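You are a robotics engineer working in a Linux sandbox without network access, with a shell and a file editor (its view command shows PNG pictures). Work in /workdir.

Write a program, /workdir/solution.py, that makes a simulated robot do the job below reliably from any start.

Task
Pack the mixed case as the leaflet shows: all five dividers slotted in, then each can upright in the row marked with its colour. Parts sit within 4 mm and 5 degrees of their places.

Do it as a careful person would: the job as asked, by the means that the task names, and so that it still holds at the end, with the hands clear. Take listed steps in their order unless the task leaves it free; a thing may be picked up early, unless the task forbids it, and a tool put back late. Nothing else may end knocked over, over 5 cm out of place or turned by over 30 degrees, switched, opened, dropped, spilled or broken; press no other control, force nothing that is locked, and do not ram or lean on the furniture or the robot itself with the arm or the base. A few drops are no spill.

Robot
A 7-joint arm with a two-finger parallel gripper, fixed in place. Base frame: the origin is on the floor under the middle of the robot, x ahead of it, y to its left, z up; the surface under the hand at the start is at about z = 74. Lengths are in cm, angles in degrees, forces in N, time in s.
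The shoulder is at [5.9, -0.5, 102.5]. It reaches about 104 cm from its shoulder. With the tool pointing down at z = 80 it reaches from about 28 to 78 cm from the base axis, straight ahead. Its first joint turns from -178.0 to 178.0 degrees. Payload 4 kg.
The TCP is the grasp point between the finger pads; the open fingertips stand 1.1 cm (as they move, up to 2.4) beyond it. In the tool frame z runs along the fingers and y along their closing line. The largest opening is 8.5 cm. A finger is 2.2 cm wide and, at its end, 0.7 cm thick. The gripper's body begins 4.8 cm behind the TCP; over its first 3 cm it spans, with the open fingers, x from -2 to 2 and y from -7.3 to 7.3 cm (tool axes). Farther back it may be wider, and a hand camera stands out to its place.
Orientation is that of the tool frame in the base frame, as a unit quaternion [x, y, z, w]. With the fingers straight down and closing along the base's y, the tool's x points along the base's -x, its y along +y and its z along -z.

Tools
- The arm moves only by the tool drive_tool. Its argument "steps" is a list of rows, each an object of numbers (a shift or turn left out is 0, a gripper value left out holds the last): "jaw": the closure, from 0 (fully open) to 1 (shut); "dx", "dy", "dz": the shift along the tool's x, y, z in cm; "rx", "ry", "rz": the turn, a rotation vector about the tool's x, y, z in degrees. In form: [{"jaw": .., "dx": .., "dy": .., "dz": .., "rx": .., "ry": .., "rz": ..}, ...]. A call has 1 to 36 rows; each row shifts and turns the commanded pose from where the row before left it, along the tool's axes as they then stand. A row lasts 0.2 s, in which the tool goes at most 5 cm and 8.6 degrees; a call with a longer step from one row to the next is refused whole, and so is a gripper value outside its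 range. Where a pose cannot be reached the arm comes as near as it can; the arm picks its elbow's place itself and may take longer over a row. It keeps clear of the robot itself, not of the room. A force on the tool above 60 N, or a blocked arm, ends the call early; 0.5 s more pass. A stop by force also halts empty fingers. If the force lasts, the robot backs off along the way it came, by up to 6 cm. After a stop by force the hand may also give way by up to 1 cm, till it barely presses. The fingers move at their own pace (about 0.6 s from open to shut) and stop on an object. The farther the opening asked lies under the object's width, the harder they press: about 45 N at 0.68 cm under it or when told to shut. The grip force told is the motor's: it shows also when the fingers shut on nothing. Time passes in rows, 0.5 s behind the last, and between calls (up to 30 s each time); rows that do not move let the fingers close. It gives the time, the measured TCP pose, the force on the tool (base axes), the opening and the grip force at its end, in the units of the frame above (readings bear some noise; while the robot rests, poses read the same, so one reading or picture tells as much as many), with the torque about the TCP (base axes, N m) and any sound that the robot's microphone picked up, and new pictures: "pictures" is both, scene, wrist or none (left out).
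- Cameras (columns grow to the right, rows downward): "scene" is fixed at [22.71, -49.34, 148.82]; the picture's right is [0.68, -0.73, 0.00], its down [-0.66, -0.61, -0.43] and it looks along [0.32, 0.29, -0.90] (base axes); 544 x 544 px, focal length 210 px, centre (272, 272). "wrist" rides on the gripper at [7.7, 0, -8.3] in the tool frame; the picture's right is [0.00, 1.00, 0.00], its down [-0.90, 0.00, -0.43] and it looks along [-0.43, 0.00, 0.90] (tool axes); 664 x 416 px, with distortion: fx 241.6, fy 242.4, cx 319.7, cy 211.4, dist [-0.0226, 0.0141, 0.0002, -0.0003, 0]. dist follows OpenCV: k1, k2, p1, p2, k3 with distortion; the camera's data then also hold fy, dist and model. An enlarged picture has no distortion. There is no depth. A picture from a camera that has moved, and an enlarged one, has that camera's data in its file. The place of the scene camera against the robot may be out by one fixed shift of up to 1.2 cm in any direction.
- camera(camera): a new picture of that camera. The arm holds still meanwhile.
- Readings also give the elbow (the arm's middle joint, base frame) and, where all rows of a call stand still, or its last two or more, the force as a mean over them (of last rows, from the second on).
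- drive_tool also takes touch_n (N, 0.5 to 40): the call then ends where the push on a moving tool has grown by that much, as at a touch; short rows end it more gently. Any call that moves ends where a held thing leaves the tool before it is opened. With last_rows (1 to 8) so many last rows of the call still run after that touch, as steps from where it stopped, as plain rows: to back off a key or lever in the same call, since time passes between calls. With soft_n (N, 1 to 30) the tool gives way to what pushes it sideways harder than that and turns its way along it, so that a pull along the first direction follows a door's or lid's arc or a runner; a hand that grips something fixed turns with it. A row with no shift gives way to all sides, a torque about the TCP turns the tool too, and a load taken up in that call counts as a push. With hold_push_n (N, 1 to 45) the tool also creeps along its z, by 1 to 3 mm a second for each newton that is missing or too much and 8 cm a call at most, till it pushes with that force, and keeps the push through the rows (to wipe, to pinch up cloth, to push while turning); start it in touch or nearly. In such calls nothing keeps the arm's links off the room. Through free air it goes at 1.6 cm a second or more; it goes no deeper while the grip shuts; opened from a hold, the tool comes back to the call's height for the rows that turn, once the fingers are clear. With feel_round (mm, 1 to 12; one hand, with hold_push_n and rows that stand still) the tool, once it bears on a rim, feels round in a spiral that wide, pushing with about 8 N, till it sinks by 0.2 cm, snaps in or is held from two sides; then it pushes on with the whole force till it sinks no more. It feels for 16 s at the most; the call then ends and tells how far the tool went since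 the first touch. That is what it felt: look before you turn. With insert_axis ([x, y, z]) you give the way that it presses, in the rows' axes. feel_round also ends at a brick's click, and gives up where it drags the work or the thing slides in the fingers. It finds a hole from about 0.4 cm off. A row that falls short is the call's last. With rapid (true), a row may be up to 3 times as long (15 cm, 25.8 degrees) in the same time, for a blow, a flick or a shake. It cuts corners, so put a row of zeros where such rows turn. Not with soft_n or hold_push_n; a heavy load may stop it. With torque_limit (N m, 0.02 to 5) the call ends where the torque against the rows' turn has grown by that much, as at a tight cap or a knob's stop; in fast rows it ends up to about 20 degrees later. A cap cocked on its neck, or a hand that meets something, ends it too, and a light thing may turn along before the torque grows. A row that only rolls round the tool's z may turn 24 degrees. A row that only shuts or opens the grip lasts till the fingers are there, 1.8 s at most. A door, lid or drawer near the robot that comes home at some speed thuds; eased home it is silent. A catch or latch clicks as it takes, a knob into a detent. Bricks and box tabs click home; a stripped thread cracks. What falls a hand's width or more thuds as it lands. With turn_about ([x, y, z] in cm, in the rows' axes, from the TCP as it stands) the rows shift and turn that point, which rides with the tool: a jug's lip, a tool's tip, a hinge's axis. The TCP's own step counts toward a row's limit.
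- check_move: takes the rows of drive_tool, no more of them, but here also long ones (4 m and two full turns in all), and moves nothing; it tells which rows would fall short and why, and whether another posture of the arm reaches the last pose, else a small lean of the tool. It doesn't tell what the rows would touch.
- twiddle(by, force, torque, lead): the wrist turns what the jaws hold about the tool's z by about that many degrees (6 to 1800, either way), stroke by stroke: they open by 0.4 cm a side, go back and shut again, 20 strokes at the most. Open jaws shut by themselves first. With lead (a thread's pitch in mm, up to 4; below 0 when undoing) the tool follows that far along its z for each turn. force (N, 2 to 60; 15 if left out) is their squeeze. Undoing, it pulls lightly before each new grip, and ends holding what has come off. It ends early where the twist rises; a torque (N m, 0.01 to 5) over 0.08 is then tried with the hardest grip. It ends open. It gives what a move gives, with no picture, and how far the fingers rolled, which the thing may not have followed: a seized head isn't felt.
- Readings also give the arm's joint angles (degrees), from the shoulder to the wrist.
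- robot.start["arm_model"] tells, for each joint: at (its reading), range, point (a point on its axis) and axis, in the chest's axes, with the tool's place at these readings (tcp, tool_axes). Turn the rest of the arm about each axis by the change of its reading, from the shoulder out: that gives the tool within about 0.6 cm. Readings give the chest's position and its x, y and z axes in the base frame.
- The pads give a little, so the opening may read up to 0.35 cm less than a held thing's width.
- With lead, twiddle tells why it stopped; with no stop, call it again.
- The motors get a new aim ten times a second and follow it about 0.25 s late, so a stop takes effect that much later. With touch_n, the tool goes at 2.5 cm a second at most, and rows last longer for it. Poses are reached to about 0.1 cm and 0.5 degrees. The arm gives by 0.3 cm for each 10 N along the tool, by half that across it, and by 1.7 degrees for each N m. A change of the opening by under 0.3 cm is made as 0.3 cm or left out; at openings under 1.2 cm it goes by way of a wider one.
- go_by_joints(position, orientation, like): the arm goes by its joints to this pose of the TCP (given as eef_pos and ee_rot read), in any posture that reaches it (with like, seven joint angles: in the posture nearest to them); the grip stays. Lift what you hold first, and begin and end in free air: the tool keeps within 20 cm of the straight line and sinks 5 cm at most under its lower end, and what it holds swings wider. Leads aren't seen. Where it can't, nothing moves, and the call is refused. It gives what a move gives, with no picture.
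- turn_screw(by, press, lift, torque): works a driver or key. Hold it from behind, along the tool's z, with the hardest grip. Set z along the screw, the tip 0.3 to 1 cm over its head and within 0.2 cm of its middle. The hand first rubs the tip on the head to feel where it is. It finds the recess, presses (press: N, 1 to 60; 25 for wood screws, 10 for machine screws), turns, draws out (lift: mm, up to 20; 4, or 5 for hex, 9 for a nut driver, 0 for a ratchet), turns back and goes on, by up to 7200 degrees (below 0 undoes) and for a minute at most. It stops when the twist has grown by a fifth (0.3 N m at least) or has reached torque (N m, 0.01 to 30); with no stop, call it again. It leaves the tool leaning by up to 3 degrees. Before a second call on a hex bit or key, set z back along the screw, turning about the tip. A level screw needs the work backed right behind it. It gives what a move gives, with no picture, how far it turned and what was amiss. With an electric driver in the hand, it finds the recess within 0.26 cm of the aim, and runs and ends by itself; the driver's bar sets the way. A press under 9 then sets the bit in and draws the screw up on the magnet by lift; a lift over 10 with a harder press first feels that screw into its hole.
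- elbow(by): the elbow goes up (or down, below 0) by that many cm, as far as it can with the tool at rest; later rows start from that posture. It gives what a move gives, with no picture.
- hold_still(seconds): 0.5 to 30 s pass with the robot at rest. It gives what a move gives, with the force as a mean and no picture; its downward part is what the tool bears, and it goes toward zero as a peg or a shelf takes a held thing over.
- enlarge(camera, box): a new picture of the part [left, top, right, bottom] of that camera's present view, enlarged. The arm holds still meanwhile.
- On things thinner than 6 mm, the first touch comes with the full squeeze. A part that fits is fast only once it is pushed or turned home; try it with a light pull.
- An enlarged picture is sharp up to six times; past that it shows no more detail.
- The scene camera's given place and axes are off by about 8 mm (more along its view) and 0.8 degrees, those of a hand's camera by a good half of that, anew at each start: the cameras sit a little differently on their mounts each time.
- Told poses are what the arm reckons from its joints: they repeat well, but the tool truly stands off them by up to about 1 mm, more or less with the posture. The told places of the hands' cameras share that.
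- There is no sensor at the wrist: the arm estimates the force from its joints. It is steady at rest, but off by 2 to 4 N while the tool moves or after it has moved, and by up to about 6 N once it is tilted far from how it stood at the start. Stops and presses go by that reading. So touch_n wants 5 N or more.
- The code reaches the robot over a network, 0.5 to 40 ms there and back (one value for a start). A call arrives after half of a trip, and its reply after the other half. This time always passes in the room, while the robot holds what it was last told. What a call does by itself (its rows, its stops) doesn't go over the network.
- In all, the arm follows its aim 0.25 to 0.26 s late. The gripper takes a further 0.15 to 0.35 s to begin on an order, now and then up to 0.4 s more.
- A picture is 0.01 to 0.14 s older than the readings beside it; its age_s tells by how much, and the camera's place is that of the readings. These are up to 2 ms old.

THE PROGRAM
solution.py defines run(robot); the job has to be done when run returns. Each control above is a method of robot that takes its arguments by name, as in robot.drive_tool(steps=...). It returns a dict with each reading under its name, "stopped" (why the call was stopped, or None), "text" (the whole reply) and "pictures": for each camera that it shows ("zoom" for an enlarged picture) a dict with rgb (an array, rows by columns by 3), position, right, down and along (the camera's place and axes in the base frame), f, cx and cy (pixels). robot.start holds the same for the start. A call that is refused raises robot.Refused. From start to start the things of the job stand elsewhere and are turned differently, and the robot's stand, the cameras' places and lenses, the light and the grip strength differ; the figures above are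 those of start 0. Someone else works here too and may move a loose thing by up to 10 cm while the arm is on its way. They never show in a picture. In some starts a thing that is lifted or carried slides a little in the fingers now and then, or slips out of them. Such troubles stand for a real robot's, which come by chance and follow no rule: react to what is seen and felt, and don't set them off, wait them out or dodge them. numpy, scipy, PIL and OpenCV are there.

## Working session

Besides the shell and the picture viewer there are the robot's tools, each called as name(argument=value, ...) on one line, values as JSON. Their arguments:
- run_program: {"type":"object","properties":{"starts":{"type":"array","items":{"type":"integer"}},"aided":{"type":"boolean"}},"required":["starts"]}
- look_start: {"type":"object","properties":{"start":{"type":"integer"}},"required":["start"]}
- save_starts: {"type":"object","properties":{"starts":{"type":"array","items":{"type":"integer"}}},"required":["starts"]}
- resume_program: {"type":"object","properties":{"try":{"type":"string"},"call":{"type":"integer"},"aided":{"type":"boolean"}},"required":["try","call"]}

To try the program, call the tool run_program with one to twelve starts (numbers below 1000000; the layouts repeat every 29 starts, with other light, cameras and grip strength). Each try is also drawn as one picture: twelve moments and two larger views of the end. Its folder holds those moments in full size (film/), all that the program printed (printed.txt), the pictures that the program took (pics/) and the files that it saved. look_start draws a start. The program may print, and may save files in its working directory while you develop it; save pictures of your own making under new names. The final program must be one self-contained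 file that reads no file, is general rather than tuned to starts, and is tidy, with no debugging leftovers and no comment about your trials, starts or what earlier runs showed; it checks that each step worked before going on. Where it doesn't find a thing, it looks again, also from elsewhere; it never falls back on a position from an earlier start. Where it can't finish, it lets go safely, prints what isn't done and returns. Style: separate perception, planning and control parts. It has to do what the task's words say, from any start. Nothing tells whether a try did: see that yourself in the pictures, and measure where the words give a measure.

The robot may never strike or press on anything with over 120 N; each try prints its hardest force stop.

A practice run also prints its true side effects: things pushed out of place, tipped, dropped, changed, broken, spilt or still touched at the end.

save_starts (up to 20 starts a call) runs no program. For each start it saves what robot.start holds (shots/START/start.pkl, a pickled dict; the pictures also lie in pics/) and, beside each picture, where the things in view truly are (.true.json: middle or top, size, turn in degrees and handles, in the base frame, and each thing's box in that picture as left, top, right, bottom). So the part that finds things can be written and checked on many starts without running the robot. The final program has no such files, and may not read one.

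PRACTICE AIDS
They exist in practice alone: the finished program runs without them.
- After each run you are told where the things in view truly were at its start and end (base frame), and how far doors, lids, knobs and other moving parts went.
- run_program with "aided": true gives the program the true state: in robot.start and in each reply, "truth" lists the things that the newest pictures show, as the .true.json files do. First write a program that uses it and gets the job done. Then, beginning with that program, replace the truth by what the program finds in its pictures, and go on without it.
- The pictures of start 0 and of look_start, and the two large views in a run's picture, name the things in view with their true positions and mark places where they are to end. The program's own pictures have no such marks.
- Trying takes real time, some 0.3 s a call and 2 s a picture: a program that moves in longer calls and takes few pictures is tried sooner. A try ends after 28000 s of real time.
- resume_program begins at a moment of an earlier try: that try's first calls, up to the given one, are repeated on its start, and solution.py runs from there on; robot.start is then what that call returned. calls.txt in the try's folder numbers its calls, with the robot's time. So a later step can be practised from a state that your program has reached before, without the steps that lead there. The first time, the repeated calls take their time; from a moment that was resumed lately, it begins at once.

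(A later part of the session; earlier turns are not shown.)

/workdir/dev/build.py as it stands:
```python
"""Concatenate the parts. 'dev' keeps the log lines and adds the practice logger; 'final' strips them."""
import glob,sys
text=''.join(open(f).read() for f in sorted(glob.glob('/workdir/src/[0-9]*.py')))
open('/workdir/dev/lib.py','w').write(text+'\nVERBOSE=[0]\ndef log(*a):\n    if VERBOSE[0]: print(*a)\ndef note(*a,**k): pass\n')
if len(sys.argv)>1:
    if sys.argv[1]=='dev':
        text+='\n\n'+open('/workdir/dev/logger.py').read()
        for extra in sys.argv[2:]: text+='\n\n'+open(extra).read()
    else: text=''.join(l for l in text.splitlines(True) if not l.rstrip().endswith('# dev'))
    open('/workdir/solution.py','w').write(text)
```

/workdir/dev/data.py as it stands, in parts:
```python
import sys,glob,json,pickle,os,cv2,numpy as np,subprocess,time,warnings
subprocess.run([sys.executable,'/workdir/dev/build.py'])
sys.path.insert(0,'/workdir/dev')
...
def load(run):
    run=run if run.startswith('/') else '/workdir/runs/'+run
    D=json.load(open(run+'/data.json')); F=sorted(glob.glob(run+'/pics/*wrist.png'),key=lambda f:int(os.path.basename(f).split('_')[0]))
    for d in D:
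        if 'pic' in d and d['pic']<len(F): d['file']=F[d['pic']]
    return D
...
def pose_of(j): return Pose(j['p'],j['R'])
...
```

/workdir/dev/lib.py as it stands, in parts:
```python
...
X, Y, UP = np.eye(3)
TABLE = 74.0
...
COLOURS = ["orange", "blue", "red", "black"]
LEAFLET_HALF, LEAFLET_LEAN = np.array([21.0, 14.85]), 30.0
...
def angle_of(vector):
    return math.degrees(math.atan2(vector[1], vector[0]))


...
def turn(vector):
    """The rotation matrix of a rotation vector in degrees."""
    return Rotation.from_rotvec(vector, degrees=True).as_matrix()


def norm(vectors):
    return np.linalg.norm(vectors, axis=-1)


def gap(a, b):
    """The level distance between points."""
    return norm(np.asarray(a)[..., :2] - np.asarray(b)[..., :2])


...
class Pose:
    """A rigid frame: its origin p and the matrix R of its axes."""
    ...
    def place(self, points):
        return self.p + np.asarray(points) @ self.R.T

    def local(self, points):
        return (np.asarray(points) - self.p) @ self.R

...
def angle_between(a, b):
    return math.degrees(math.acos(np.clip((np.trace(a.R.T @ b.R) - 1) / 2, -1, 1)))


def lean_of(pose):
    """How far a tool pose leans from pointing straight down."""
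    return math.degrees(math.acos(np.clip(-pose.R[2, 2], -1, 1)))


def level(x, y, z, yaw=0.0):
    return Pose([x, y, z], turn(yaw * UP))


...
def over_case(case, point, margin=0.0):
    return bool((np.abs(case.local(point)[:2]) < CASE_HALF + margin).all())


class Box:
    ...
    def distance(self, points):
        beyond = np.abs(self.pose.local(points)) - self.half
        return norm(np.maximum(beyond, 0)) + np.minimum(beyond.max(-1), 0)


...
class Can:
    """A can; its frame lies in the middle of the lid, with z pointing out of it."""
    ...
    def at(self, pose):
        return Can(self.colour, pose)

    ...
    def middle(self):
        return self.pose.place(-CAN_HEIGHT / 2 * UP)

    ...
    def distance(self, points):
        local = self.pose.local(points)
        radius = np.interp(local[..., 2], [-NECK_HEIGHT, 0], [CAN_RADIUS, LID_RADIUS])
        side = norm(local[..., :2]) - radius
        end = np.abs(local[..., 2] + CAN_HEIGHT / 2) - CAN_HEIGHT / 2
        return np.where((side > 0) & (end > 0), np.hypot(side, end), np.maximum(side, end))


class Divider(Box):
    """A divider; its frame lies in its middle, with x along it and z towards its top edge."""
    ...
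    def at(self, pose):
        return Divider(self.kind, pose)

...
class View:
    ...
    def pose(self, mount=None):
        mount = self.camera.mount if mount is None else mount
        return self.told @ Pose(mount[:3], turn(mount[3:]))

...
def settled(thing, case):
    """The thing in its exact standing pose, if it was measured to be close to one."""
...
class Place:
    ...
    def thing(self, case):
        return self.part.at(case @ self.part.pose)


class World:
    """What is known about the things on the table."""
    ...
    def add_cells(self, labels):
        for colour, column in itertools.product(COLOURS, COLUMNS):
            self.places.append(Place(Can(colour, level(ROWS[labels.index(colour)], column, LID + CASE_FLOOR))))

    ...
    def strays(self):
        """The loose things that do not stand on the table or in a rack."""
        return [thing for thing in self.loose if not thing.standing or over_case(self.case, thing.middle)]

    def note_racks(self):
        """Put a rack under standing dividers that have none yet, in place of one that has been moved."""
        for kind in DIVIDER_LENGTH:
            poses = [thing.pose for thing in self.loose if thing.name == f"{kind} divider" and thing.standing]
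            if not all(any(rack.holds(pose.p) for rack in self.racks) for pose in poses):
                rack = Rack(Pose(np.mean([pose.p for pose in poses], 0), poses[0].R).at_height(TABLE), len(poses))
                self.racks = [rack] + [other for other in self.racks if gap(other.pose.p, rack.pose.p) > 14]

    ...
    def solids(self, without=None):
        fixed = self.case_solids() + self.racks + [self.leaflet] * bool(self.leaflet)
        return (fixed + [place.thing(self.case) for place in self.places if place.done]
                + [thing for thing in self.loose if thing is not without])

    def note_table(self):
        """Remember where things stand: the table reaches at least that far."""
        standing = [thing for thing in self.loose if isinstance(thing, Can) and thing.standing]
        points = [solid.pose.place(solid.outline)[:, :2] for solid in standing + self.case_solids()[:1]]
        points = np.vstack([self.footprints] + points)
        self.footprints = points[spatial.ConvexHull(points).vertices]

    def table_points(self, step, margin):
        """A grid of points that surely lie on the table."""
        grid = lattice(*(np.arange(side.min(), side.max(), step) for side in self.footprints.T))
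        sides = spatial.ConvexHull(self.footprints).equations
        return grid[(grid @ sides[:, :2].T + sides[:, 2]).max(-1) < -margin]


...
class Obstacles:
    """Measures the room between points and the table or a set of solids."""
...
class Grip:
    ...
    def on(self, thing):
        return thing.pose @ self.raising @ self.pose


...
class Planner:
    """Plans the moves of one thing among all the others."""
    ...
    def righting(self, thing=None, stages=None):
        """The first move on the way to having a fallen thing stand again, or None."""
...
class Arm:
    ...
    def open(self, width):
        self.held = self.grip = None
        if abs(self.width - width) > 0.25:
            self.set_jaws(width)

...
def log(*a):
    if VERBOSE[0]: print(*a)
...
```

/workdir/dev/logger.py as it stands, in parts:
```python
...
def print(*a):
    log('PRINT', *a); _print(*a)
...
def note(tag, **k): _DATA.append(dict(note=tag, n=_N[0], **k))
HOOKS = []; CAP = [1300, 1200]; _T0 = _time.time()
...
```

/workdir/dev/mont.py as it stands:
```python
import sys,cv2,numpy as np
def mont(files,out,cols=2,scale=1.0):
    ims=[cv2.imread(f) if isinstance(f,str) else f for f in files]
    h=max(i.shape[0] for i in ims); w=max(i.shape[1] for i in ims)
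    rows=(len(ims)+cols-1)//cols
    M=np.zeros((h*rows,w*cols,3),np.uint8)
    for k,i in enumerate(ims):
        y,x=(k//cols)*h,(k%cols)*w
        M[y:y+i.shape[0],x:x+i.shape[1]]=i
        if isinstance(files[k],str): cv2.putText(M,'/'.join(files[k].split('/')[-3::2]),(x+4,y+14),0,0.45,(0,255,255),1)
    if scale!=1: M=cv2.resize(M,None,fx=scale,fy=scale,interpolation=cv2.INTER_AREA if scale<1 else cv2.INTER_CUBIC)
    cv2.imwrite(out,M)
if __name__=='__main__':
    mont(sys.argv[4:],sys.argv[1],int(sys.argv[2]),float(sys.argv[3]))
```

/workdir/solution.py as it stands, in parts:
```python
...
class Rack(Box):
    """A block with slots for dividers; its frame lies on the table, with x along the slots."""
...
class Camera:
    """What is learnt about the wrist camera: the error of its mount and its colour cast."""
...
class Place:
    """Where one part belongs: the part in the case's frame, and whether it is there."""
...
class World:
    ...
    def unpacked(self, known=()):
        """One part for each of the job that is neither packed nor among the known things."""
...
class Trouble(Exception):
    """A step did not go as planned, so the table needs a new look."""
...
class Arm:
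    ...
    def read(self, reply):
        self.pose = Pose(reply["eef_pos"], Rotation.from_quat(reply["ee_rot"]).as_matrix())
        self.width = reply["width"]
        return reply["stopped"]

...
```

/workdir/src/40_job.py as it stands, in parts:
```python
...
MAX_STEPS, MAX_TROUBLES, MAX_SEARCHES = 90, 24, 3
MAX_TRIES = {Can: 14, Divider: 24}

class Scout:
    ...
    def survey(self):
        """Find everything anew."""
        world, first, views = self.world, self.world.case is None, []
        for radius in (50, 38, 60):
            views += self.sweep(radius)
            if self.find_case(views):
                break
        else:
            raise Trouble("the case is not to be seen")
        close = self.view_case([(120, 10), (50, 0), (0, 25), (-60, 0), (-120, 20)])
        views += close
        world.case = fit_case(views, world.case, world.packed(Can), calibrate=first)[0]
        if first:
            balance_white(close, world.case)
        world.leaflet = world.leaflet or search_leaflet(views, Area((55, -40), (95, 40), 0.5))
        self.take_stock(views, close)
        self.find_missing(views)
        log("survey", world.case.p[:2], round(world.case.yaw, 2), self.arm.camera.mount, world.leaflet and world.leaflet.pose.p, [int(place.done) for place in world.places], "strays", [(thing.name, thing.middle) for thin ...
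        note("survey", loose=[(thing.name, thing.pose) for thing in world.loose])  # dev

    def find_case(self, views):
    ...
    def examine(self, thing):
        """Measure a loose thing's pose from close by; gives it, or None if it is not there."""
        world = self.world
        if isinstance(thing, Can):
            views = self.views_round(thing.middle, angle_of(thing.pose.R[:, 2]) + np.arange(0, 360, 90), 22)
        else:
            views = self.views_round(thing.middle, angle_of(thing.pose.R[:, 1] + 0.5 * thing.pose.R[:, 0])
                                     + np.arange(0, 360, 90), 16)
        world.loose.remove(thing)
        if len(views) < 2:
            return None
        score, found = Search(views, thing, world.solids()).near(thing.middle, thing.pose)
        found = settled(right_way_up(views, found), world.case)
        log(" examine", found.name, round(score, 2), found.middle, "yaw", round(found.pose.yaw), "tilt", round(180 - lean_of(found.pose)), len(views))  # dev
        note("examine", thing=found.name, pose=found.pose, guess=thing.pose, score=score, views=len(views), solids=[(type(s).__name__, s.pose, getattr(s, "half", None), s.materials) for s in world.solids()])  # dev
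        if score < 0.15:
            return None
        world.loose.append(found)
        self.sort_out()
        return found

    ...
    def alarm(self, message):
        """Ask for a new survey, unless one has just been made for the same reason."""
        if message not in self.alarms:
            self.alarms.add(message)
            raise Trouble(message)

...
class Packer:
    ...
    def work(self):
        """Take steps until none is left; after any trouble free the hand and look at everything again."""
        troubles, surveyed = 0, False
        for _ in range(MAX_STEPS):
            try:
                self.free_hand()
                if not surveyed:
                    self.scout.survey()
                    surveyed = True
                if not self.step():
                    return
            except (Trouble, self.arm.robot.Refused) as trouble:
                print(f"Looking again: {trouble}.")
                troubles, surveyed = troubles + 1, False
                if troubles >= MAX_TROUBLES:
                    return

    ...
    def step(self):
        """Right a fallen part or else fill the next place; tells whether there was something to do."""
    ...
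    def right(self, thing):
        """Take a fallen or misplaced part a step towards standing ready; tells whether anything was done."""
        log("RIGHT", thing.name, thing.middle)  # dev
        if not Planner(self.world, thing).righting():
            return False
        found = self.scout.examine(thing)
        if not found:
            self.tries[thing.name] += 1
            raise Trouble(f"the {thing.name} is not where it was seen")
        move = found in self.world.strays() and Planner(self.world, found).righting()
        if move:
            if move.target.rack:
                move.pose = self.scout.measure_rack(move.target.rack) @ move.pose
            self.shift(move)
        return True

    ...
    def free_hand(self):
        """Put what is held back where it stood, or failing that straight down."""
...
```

```bash
cd /workdir && cat > dev/t15.py <<'EOF'
"""Offline planner test: fallen parts in worlds from recorded surveys."""
from data import *
def world_from(run,ndone=0):
    D=load(run); s=[d for d in D if d.get('note')=='survey'][0]
    l=[l for l in open('/workdir/runs/'+run+'/log.txt') if ' survey ' in l][0]
    m=re.match(r'\s*(\d+) survey \[(.*?)\] (\S+) \[(.*?)\] \[(.*?)\]',l)
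    w=World(); w.case=level(*map(float,m[2].split()),0,float(m[3]))
    slope=math.cos(math.radians(30))*UP+0.5*X
    w.leaflet=Box(Pose(np.array(m[5].split(),float),np.column_stack([Y,slope,np.cross(Y,slope)])),[*LEAFLET_HALF+0.5,1.0],COLOURS+['card'])
    for name,p in s['loose']:
        a,b=name.split(); w.loose.append(Can(a,pose_of(p)) if b=='can' else Divider(a,pose_of(p)))
    w.note_racks(); w.note_table(); w.add_cells(COLOURS)
    for pl in w.places[:ndone]:
        pl.done=True; w.loose.remove([t for t in w.loose if t.name==pl.part.name][0])
    return w
def say(m):
    g=m.grip; t=g.on(m.thing); e=m.pose@g.pose
    return 'w%.1f op%.1f graz%d raise%d lean %d->%d at %s up %s rack %d'%(g.width,g.opening,g.grazing,angle_between(g.raising,Pose()),lean_of(t),lean_of(e),m.thing.at(m.pose).middle.round(1),m.pose.R[2].round(1),m.target.rack is not None)
def trial(w,thing,label):
    old=[t for t in w.loose if t.name==thing.name][0]; w.loose.remove(old); w.loose.append(thing)
    out=[]; t0=time.time()
    for k in range(5):
        if thing not in w.strays(): out.append('OK'); break
        m=Planner(w,thing).righting()
        if not m: out.append('NONE'); break
        out.append(say(m)); w.loose.remove(thing); thing=thing.at(m.pose); thing=settled(thing,w.case); w.loose.append(thing)
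    print(label,'%.1fs'%(time.time()-t0),*out,sep=' | '); w.loose.remove(thing); w.loose.append(old)
def free_pose(w,thing,rng,z,R,near=None):
    ob=Obstacles(w.solids())
    G=w.table_points(1.0,2.0)
    if near is not None: G=G[gap(G,near)<22]
    for _ in range(3000):
        p=G[rng.integers(len(G))]; A=turn(rng.uniform(0,360)*UP)@R
        t=thing.at(Pose(np.r_[p,z]-A@thing.pose.local(thing.middle),A))
        P=t.pose.place(t.outline)
        if min(s.distance(P).min() for s in ob.solids)>0.4 and not over_case(w.case,t.middle): return t
if __name__=='__main__':
    rng=np.random.default_rng(int(sys.argv[2]))
    run=sys.argv[1]
    for k in range(3):
        w=world_from(run,5+4*k); c=[t for t in w.loose if isinstance(t,Can)][-1]
        t=free_pose(w,Can(c.colour,Pose()),rng,TABLE+3.3,turn(90*Y)); trial(w,t,'lying can %s yaw %d'%(t.middle.round(),angle_of(t.pose.R[:,2])))
    for kind,n in (('long',0),('long',1),('short',2),('short',4)):
        w=world_from(run,n)
        t=free_pose(w,Divider(kind,Pose()),rng,TABLE+0.15,turn(rng.choice([-90,90])*X),w.case.p)
        if t: trial(w,t,'flat %s %s'%(kind,t.middle.round()))
EOF
python3 dev/t15.py 017_start1 0
```

```text
lying can [63. 24. 77.] yaw 97 | 0.7s | NONE
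lying can [55. 25. 77.] yaw 14 | 2.6s | w6.6 op8.5 graz0 raise0 lean 19->19 at [66.6 29.1 77.3] up [-1.  0.  0.] rack 0 | w6.6 op8.5 graz0 raise0 lean 39->50 at [66.6 29.1 81.9] up [0. 0. 1.] rack 0 | OK
lying can [ 35. -34.  77.] yaw -67 | 6.6s | w6.6 op8.5 graz0 raise0 lean 10->9 at [ 65.1 -35.4  77.3] up [-1.  0.  0.] rack 0 | w6.6 op8.5 graz0 raise0 lean 29->59 at [ 59.1 -39.9  81.9] up [0. 0. 1.] rack 0 | OK
flat short [ 32. -14.  74.] | 0.3s | NONE
flat short [68.  5. 74.] | 6.2s | w7.0 op8.5 graz1 raise0 lean 0->0 at [50. -5. 82.] up [0. 1. 0.] rack 0 | w7.0 op8.5 graz0 raise0 lean 34->55 at [49.  13.  85.4] up [-1.  0.  0.] rack 1 | w0.3 op2.4 graz0 raise0 lean 45->45 at [49.8 16.3 78.3] up [0. 0. 1.] rack 1 | OK
```

run_program(starts=[4,5], aided=true)

```text
start 4: the program ran to its end; ended at 913 s after 454 calls; force stops 0; side effects: none; picture: runs/018_start4/film.png
truly, at the start (base frame, cm): can case middle [44.0, 2.6, 77.9], turned -95.0 degrees; long divider middle [44.5, 29.8, 78.3], turned 5.0 degrees; long divider middle [44.8, 26.5, 78.3], turned 5.0 degrees; short divider middle [45.5, -17.4, 78.3], turned 0.0 degrees; short divider middle [45.5, -20.8, 78.3], turned 0.0 degrees; short divider middle [45.5, -24.2, 78.3], turned 0.0 degrees; pale ale can middle [34.1, 51.9, 81.8], turned -123.0 degrees; pale ale can middle [46.3, 49.5, 81.8], turned -19.0 degrees; pale ale can middle [76.1, 41.8, 81.8], turned 16.0 degrees; lager can middle [30.6, 37.2, 81.8], turned 149.0 degrees; lager can middle [44.8, 39.3, 81.8], turned 97.0 degrees; lager can middle [65.2, 29.9, 81.8], turned 75.0 degrees; red ale can middle [33.7, -31.9, 81.8], turned -159.0 degrees; red ale can middle [63.9, -10.3, 81.8], turned 109.0 degrees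; red ale can middle [66.9, -26.0, 81.8], turned -28.0 degrees; stout can middle [34.2, -43.2, 81.8], turned -74.0 degrees
truly, at the end (base frame, cm): can case middle [43.9, 1.8, 77.9], turned -94.0 degrees; long divider middle [40.4, 2.1, 77.9], turned 86.0 degrees; long divider middle [47.5, 1.6, 77.9], turned 86.0 degrees; short divider middle [43.9, 1.9, 77.9], turned -5.0 degrees; short divider middle [43.4, -5.4, 77.9], turned -5.0 degrees; short divider middle [44.5, 8.9, 77.9], turned -4.0 degrees; pale ale can middle [37.7, 13.2, 82.2], turned -128.0 degrees; pale ale can middle [44.7, 12.7, 82.2], turned -23.0 degrees; pale ale can middle [51.9, 12.0, 82.2], turned 27.0 degrees; lager can middle [37.1, 5.9, 82.2], turned 144.0 degrees; lager can middle [44.2, 5.5, 82.2], turned 93.0 degrees; lager can middle [51.4, 4.7, 82.2], turned 71.0 degrees; red ale can middle [36.6, -1.3, 82.2], turned -164.0 degrees; red ale can middle [43.5, -1.9, 82.2], turned 105.0 degrees; red ale can middle [50.9, -2.4, 82.2], turned 7.0 degrees; stout can middle [36.1, -8.5, 82.2], turned -78.0 degrees
Looking again: the orange can slipped out of the fingers.
Looking again: the red can slipped out of the fingers.
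Looking again: the red can slipped out of the fingers.
The case is packed.

start 5: the program ran to its end; ended at 777 s after 348 calls; force stops 0; side effects: none; picture: runs/018_start5/film.png
truly, at the start (base frame, cm): can case middle [57.2, 2.7, 77.9], turned -176.0 degrees; long divider middle [54.7, 22.0, 78.3], turned -1.0 degrees; long divider middle [54.6, 18.6, 78.3], turned -1.0 degrees; short divider middle [53.2, -15.3, 78.3], turned 1.0 degrees; short divider middle [53.2, -18.7, 78.3], turned 1.0 degrees; short divider middle [53.3, -22.1, 78.3], turned 1.0 degrees; pale ale can middle [39.5, 46.1, 81.8], turned -112.0 degrees; pale ale can middle [51.5, 40.7, 81.8], turned 110.0 degrees; pale ale can middle [65.8, 42.2, 81.8], turned -164.0 degrees; lager can middle [39.5, 31.7, 81.8], turned 8.0 degrees; lager can middle [50.6, 30.4, 81.8], turned -120.0 degrees; lager can middle [64.9, 30.7, 81.8], turned 158.0 degrees; red ale can middle [35.5, -35.0, 81.8], turned 163.0 degrees; red ale can middle [45.1, -36.3, 81.8], turned -3.0 degrees; red ale can middle [70.0, -18.4, 81.8], turned 69.0 degrees; stout can middle [37.6, -45.3, 81.8], turned 77.0 degrees
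truly, at the end (base frame, cm): can case middle [56.8, 2.7, 77.9], turned -176.0 degrees; long divider middle [56.5, 6.3, 77.9], turned 4.0 degrees; long divider middle [57.1, -0.9, 77.9], turned 4.0 degrees; short divider middle [56.8, 2.7, 77.9], turned -86.0 degrees; short divider middle [49.6, 2.2, 77.9], turned -86.0 degrees; short divider middle [63.9, 3.2, 77.9], turned -86.0 degrees; pale ale can middle [67.1, 10.6, 82.2], turned -108.0 degrees; pale ale can middle [67.6, 3.7, 82.2], turned 114.0 degrees; pale ale can middle [67.9, -3.6, 82.2], turned -160.0 degrees; lager can middle [59.7, 10.3, 82.2], turned 8.0 degrees; lager can middle [60.4, 3.0, 82.2], turned -116.0 degrees; lager can middle [60.8, -4.3, 82.2], turned 163.0 degrees; red ale can middle [52.6, 9.7, 82.2], turned 167.0 degrees; red ale can middle [53.0, 2.5, 82.2], turned 4.0 degrees; red ale can middle [53.6, -4.8, 82.2], turned 74.0 degrees; stout can middle [45.4, 9.2, 82.2], turned 81.0 degrees
The case is packed.
```

```bash
cd /workdir; python3 dev/rep.py 018; grep -v "   at \|seated?\|   case \[" runs/018_start4/log.txt | cut -c1-170 | grep -n -B7 -A6 PRINT | head -90
```

```text
== 018_start4 454 END 912.7 cpu 73 pics 114
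  seat 0.04 0.05 0.04 -0.01 -0.01 0.03 0.0 -0.0 0.04 -0.01 -0.03 0.03 0.02 -0.0 0.02 0.01 0.02
  case err mean [ 0.03 -0.06] sd [0.03 0.04] max 0.18
   173 PRINT Looking again: the orange can slipped out of the fingers.
   292 PRINT Looking again: the red can slipped out of the fingers.
   327 PRINT Looking again: the red can slipped out of the fingers.
   454 PRINT The case is packed.
== 018_start5 348 END 777.4 cpu 58 pics 75
  seat 0.01 -0.0 -0.02 -0.01 -0.02 0.02 -0.01 0.02 0.02 0.03 0.21 0.05 -0.01 0.0 0.01 0.03 -0.01
  case err mean [-0.07  0.11] sd [0.04 0.06] max 0.27
   348 PRINT The case is packed.
33-159  SEAT 0.03
34-165   lid [-0.05 -0.12  0.  ] 0.47
35-165 FILL orange can [10.8  0. ]
36-165  pick orange can [46.32 49.43 89.7 ] grip [-0.  -0.  -3.1] 6.6 8.5 False 0.0 tool (array([ 0., -0.,  0.]), -45.000000000000014) -> [44.75 12.51 90.1 ] [0. 0. 1.] (arr
37-167   measure [-0.05 -0.02  0.  ] 0.53
38-170    grip 6.53
39-173    alarm 0.0
40:173 PRINT Looking again: the orange can slipped out of the fingers.
41-200 survey [43.96  1.72] 85.57 [-0.01 -0.43  1.02  0.33 -0.32  0.37] [79.92  8.76 86.86] [1, 1, 1, 1, 1, 1, 0, 0, 0, 0, 0, 0, 0, 0, 0, 0, 0] strays [] missing []
42-200 FILL orange can [10.8  0. ]
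43-200  pick orange can [47.5  49.13 89.7 ] grip [-0.  -0.  -3.1] 6.6 8.5 False 0.0 tool (array([ 0., -0.,  0.]), -45.00000000000001) -> [44.79 12.49 90.1 ] [0. 0. 1.] (arra
44-202   measure [-0.08  0.05  0.  ] 0.52
45-205    grip 6.53
46-208   case in place 0.34
--
75-278  SEAT -0.03
76-284   lid [ 0.05 -0.13  0.  ] 0.56
77-284 FILL red can [-3.6 -7.2]
78-284  pick red can [ 66.95 -26.1   89.7 ] grip [-0.  -0.  -3.1] 6.6 8.5 False 0.0 tool (array([ 0., -0.,  0.]), 105.00000000000003) -> [50.87 -2.38 90.1 ] [0. 0. 1.] (arra
79-286   measure [0.   0.02 0.  ] 0.56
80-289    grip 6.56
81-292    alarm 0.0
82:292 PRINT Looking again: the red can slipped out of the fingers.
83-319 survey [43.97  1.72] 85.54 [-0.01 -0.43  1.02  0.33 -0.32  0.37] [79.92  8.76 86.86] [1, 1, 1, 1, 1, 1, 1, 1, 1, 1, 1, 0, 0, 0, 0, 0, 0] strays [] missing []
84-319 FILL red can [-3.6 -7.2]
85-319  pick red can [ 66.8  -26.15  89.7 ] grip [-0.  -0.  -3.1] 6.6 8.5 False 0.0 tool (array([ 0., -0.,  0.]), 105.00000000000003) -> [50.86 -2.43 90.1 ] [0. 0. 1.] (arra
86-321   measure [0.03 0.02 0.  ] 0.55
87-324    grip 6.56
88-327    alarm 0.0
89:327 PRINT Looking again: the red can slipped out of the fingers.
90-354 survey [43.95  1.72] 85.57 [-0.01 -0.43  1.02  0.33 -0.32  0.37] [79.92  8.76 86.86] [1, 1, 1, 1, 1, 1, 1, 1, 1, 1, 1, 0, 0, 0, 0, 0, 0] strays [] missing []
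91-354 FILL red can [-3.6 -7.2]
92-354  pick red can [ 63.27 -22.15  89.7 ] grip [-0.  -0.  -3.1] 6.6 8.5 False 0.0 tool (array([ 0., -0.,  0.]), 105.00000000000003) -> [50.85 -2.42 90.1 ] [0. 0. 1.] (arra
93-356   measure [ 0.   -0.02  0.  ] 0.57
94-359    grip 6.59
95-362   case in place 0.35
--
126-436 FILL black can [-10.8   7.2]
127-436  pick black can [ 34.32 -43.4   89.7 ] grip [-0.  -0.  -3.1] 6.6 8.5 False 0.0 tool (array([ 0., -0.,  0.]), 44.999999999999964) -> [35.92 -8.49 90.1 ] [0. 0. 1.] (ar
128-438   measure [-0.15  0.08  0.  ] 0.43
129-441    grip 6.56
130-444   case in place 0.31
131-447  SEAT 0.02
132-453   lid [0.23 0.   0.  ] 0.46
133:454 PRINT The case is packed.
134-454 END 912.7 cpu 73 pics 114
```

```bash
cd /workdir && cat > dev/t16.py <<'EOF'
import json,glob,numpy as np
for run in sorted(glob.glob('/workdir/runs/01[1-9]_*')+glob.glob('/workdir/runs/0[2-9]*')):
    try: D=json.load(open(run+'/data.json'))
    except Exception: continue
    pick=None;out=[];np_=0
    for d in D:
        if d.get('note')=='pick': pick=d; np_+=1; p0=None
        if 'call' in d and pick:
            if 'take' in d['by'][:3]: p0=np.array(d['eef_pos']); t0=d['t']
            if 'left the tool' in (d.get('stopped') or '') and p0 is not None:
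                p=np.array(d['eef_pos']); out.append('%s d%.0f h%.0f %s'%(pick['thing'][:5],np.linalg.norm((p-p0)[:2]),p[2]-p0[2],'OUT' if d['width']<0.15 else 'w%.1f'%d['width']))
    print(run[14:],np_,out[:10])
EOF
python3 dev/t16.py
```

```text
011_start0 8 ['orang d50 h33 OUT']
011_start2 0 []
012_start0 19 ['black d4 h5 w5.4']
012_start1 14 []
012_start2 0 []
012_start3 17 []
012_start4 0 []
012_start5 5 ['short d4 h11 OUT', 'short d0 h5 OUT']
013_start2 10 []
013_start6 6 []
014_start2 4 []
014_start6 5 []
015_start1 18 []
015_start2 22 []
015_start4 7 ['long  d0 h3 OUT', 'long  d0 h3 OUT', 'long  d21 h12 OUT']
015_start6 7 []
015_start7 20 []
016_start2 5 []
017_start1 18 []
018_start4 20 ['orang d8 h5 OUT', 'red c d3 h6 OUT', 'red c d11 h10 OUT']
018_start5 17 []
```

```bash
cd /workdir && for r in 017_start1 018_start4 018_start5; do ls -l --time-style=full-iso runs/$r | awk '{print $7,$9}' | head -12 | tr '\n' ';'; echo; done; head -5 runs/018_start4/calls.txt | cut -c1-200; df -h /workdir | tail -1; du -sh runs
```

```text
 ;00:00:00.000000000 calls.txt;09:00:22.657886623 data.json;09:00:57.329888086 film;00:00:00.000000000 film.png;09:00:22.633886622 log.txt;09:00:20.665566675 pics;09:00:22.633829063 printed.txt;08:44:38.839011729 solution.py;
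 ;00:00:00.000000000 calls.txt;09:20:43.905938133 data.json;09:21:15.741939476 film;00:00:00.000000000 film.png;09:20:43.873293861 log.txt;09:20:42.387450748 pics;09:20:43.873207151 printed.txt;09:02:44.518992817 solution.py;
 ;00:00:00.000000000 calls.txt;09:18:39.257932876 data.json;09:19:10.589934197 film;00:00:00.000000000 film.png;09:18:39.239356006 log.txt;09:18:37.455978351 pics;09:18:39.239224786 printed.txt;09:02:43.872418895 solution.py;
1 1.2 s drive_tool
2 14.2 s go_by_joints
3 15.0 s drive_tool
4 15.0 s camera
5 16.5 s drive_tool
/dev/vda        252G  2.5G   79G   4% /
1.1G	runs
```

```bash
cd /workdir && for r in runs/01[0245]_*; do echo $r $(date -r $r/solution.py +%H:%M:%S) $(date -r $r/printed.txt +%H:%M:%S) $(wc -l < $r/calls.txt) $(tail -1 $r/calls.txt); done; python3 - <<'EOF'
import os,glob
F=sorted(glob.glob('/workdir/runs/017_start1/pics/*.png'),key=os.path.getmtime)
t0=os.path.getmtime(F[0]); print([(os.path.basename(f)[:3],round(os.path.getmtime(f)-t0)) for f in F][:60])
EOF
free -m
```

```text
runs/010_start10 21:36:01 21:36:02 250 250 404.5 s camera
runs/010_start12 21:36:25 21:36:26 250 250 409.3 s camera
runs/010_start13 21:36:21 21:36:22 250 250 419.3 s camera
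runs/010_start2 21:36:24 21:36:24 250 250 414.7 s camera
runs/010_start4 21:36:02 21:36:02 250 250 365.4 s camera
runs/010_start6 21:36:23 21:36:23 250 250 416.7 s camera
runs/010_start7 21:36:02 21:36:02 250 250 411.5 s camera
runs/010_start9 21:36:02 21:36:02 250 250 394.2 s camera
runs/012_start0 22:49:13 23:01:05 347 347 612.6 s camera
runs/012_start1 22:48:50 23:03:26 376 376 652.8 s camera
runs/012_start2 22:48:47 22:53:40 142 142 219.8 s camera
runs/012_start3 22:48:50 22:55:43 421 421 757.1 s camera
runs/012_start4 22:49:20 22:51:32 63 63 103.2 s drive_tool
runs/012_start5 22:48:50 22:55:43 200 200 301.4 s camera
runs/014_start2 23:23:45 23:28:54 131 131 216.3 s camera
runs/014_start6 23:23:48 23:29:24 148 148 242.0 s camera
runs/015_start1 23:32:05 23:32:05 389 389 728.9 s camera
runs/015_start2 23:32:02 23:42:58 670 670 1140.0 s camera
runs/015_start4 23:32:04 23:42:47 332 332 553.8 s drive_tool
runs/015_start5 23:32:21 23:46:38 600 600 1007.8 s drive_tool
runs/015_start6 23:32:20 23:40:31 238 238 418.1 s drive_tool
runs/015_start7 23:32:04 23:47:25 535 535 960.8 s camera
[('154', 0), ('257', 0), ('122', 0), ('157', 0), ('125', 0), ('379', 0), ('029', 0), ('180', 0), ('007', 0), ('377', 0), ('067', 0), ('000', 0), ('312', 0), ('363', 0), ('182', 0), ('409', 0), ('282', 0), ('273', 0), ('335', 0), ('098', 0), ('009', 0), ('400', 0), ('005', 0), ('353', 0), ('065', 0), ('255', 0), ('218', 0), ('209', 0), ('360', 0), ('246', 0), ('200', 0), ('032', 0), ('202', 0), ('096', 0), ('110', 0), ('237', 0), ('138', 0), ('048', 0), ('344', 0), ('127', 0), ('129', 0), ('294', 0), ('291', 0), ('000', 0), ('394', 0), ('019', 0), ('318', 0), ('369', 0), ('038', 0), ('150', 0), ('027', 0), ('100', 0), ('239', 0), ('221', 0), ('014', 0), ('012', 0), ('347', 0), ('192', 0), ('177',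 0), ('276', 0)]
               total        used        free      shared  buff/cache   available
Mem:            3984         323        3652          13         239        3661
Swap:              0           0           0
```

```bash
cd /workdir && cat >> dev/logger.py <<'EOF'
def dump_world(tag, w, camera, **k):
    note(tag, case=w.case, leaflet=w.leaflet and w.leaflet.pose, racks=[(r.pose, r.count) for r in w.racks],
         loose=[(t.name, t.pose) for t in w.loose], places=[(p.part.name, p.part.pose, p.done) for p in w.places],
         footprints=w.footprints, mount=camera.mount, gains=camera.gains, **k)
EOF
cat > dev/hook_drop.py <<'EOF'
# ---- forced drops (practice only) ----
import random as _random
CAP[:] = [1500, 2100]
_S = {}
def _frames():
    f = _sys._getframe(); out = {}
    while f: out.setdefault(f.f_code.co_name, f); f = f.f_back
    return out
def _drop(spy, name, k):
    if not _S:
        seed = int(abs(spy.start['eef_pos'][0] * 100 + spy.start['eef_pos'][1] * 7700)) + SEED
        _S.update(r=_random.Random(seed), seen=None, count=0); _S['mode'] = MODE or _S['r'].choice(['div', 'can']); log('MODE', _S['mode'])
    F = _frames()
    if _S['mode'] == 'div' and 'read_labels' in F: raise SystemError('dividers done')
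    if name != 'drive_tool' or 'carry' not in F or 'pack' not in F or F['move'].f_locals['step'] != 2.4 or _S['seen'] is F['carry']: return
    _S['seen'] = F['carry']; arm = F['carry'].f_locals['arm']; r = _S['r']
    if isinstance(arm.held, Can) != (_S['mode'] == 'can') or r.random() > CHANCE or _S['count'] >= MOST: return
    _S['count'] += 1
    rows = [dict(x) for x in k['steps']]; n = min(int(len(rows) * r.random() ** 1.3), len(rows) - 1)
    rows = rows[:n + 3]; rows[n]['jaw'] = 1 - (arm.width + 1.0) / 8.5
    reply = spy.r.drive_tool(steps=rows); spy.r.hold_still(seconds=0.5)
    log('DROP', arm.held.name, 'row', n, 'of', len(k['steps']), reply['eef_pos'])
    return dict(steps=[{'jaw': 1.0}])
HOOKS.append(_drop)
EOF
cat >> dev/data.py <<'EOF'
def thing_of(name,p):
    a,b=name.split(); return Can(a,pose_of(p)) if b=='can' else Divider(a,pose_of(p))
def load_world(d):
    w=World(); w.case=pose_of(d['case']); cam=Camera(); cam.mount=np.array(d['mount']); cam.gains=np.array(d['gains'],np.float32)
    if d['leaflet']: w.leaflet=Box(pose_of(d['leaflet']),[*LEAFLET_HALF+0.5,1.0],COLOURS+['card'])
    w.racks=[Rack(pose_of(p),n) for p,n in d['racks']]; w.loose=[thing_of(*t) for t in d['loose']]; w.footprints=np.array(d['footprints'])
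    w.places=[]
    for name,p,done in d['places']: w.places.append(Place(thing_of(name,p))); w.places[-1].done=done
    return w,cam
EOF
python3 - <<'EOF'
import re
p='/workdir/src/40_job.py'; s=open(p).read()
s=s.replace('''        note("survey", loose=[(thing.name, thing.pose) for thing in world.loose])  # dev
''','''        dump_world("survey", world, self.arm.camera)  # dev
''')
s=s.replace('''        note("examine", thing=found.name, pose=found.pose, guess=thing.pose, score=score, views=len(views), solids=[(type(s).__name__, s.pose, getattr(s, "half", None), s.materials) for s in world.solids()])  # dev
''','''        dump_world("examine", world, self.arm.camera, thing=found.name, pose=found.pose, guess=thing.pose, score=score, views=len(views))  # dev
''')
s=s.replace('''        troubles, surveyed = 0, False
        for _ in range(MAX_STEPS):
            try:
                self.free_hand()
                if not surveyed:
                    self.scout.survey()
                    surveyed = True
                if not self.step():
                    return
''','''        troubles, surveyed = 0, False
        for _ in range(MAX_STEPS):
            try:
                self.free_hand()
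                if not surveyed:
                    self.scout.survey()
                    surveyed = True
                if not self.step():
                    if self.world.unpacked():
                        self.scout.alarm("no part that is left can be moved")
                    return
''')
s=s.replace('''        log("RIGHT", thing.name, thing.middle)  # dev
        if not Planner(self.world, thing).righting():
            return False
        found = self.scout.examine(thing)
        if not found:
            self.tries[thing.name] += 1
            raise Trouble(f"the {thing.name} is not where it was seen")
''','''        log("RIGHT", thing.name, thing.middle)  # dev
        dump_world("right", self.world, self.arm.camera, index=self.world.loose.index(thing))  # dev
        if not Planner(self.world, thing).righting():
            return False
        self.tries[thing.name] += 1
        found = self.scout.examine(thing)
        if not found:
            raise Trouble(f"the {thing.name} is not where it was seen")
''')
s=s.replace("MAX_TRIES = {Can: 14, Divider: 24}","MAX_TRIES = {Can: 24, Divider: 40}")
open(p,'w').write(s)
p='/workdir/dev/build.py'; s=open(p).read()
s=s.replace("def note(*a,**k): pass\\n","def note(*a,**k): pass\\ndump_world=note\\n")
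open(p,'w').write(s)
EOF
cat > /tmp/cfg.py <<'EOF'
SEED, MODE, CHANCE, MOST = 0, None, 0.6, 9
EOF
python3 dev/build.py dev /tmp/cfg.py dev/hook_drop.py && python3 -c "import ast;ast.parse(open('/workdir/solution.py').read())"
```

```text
(no output)
```

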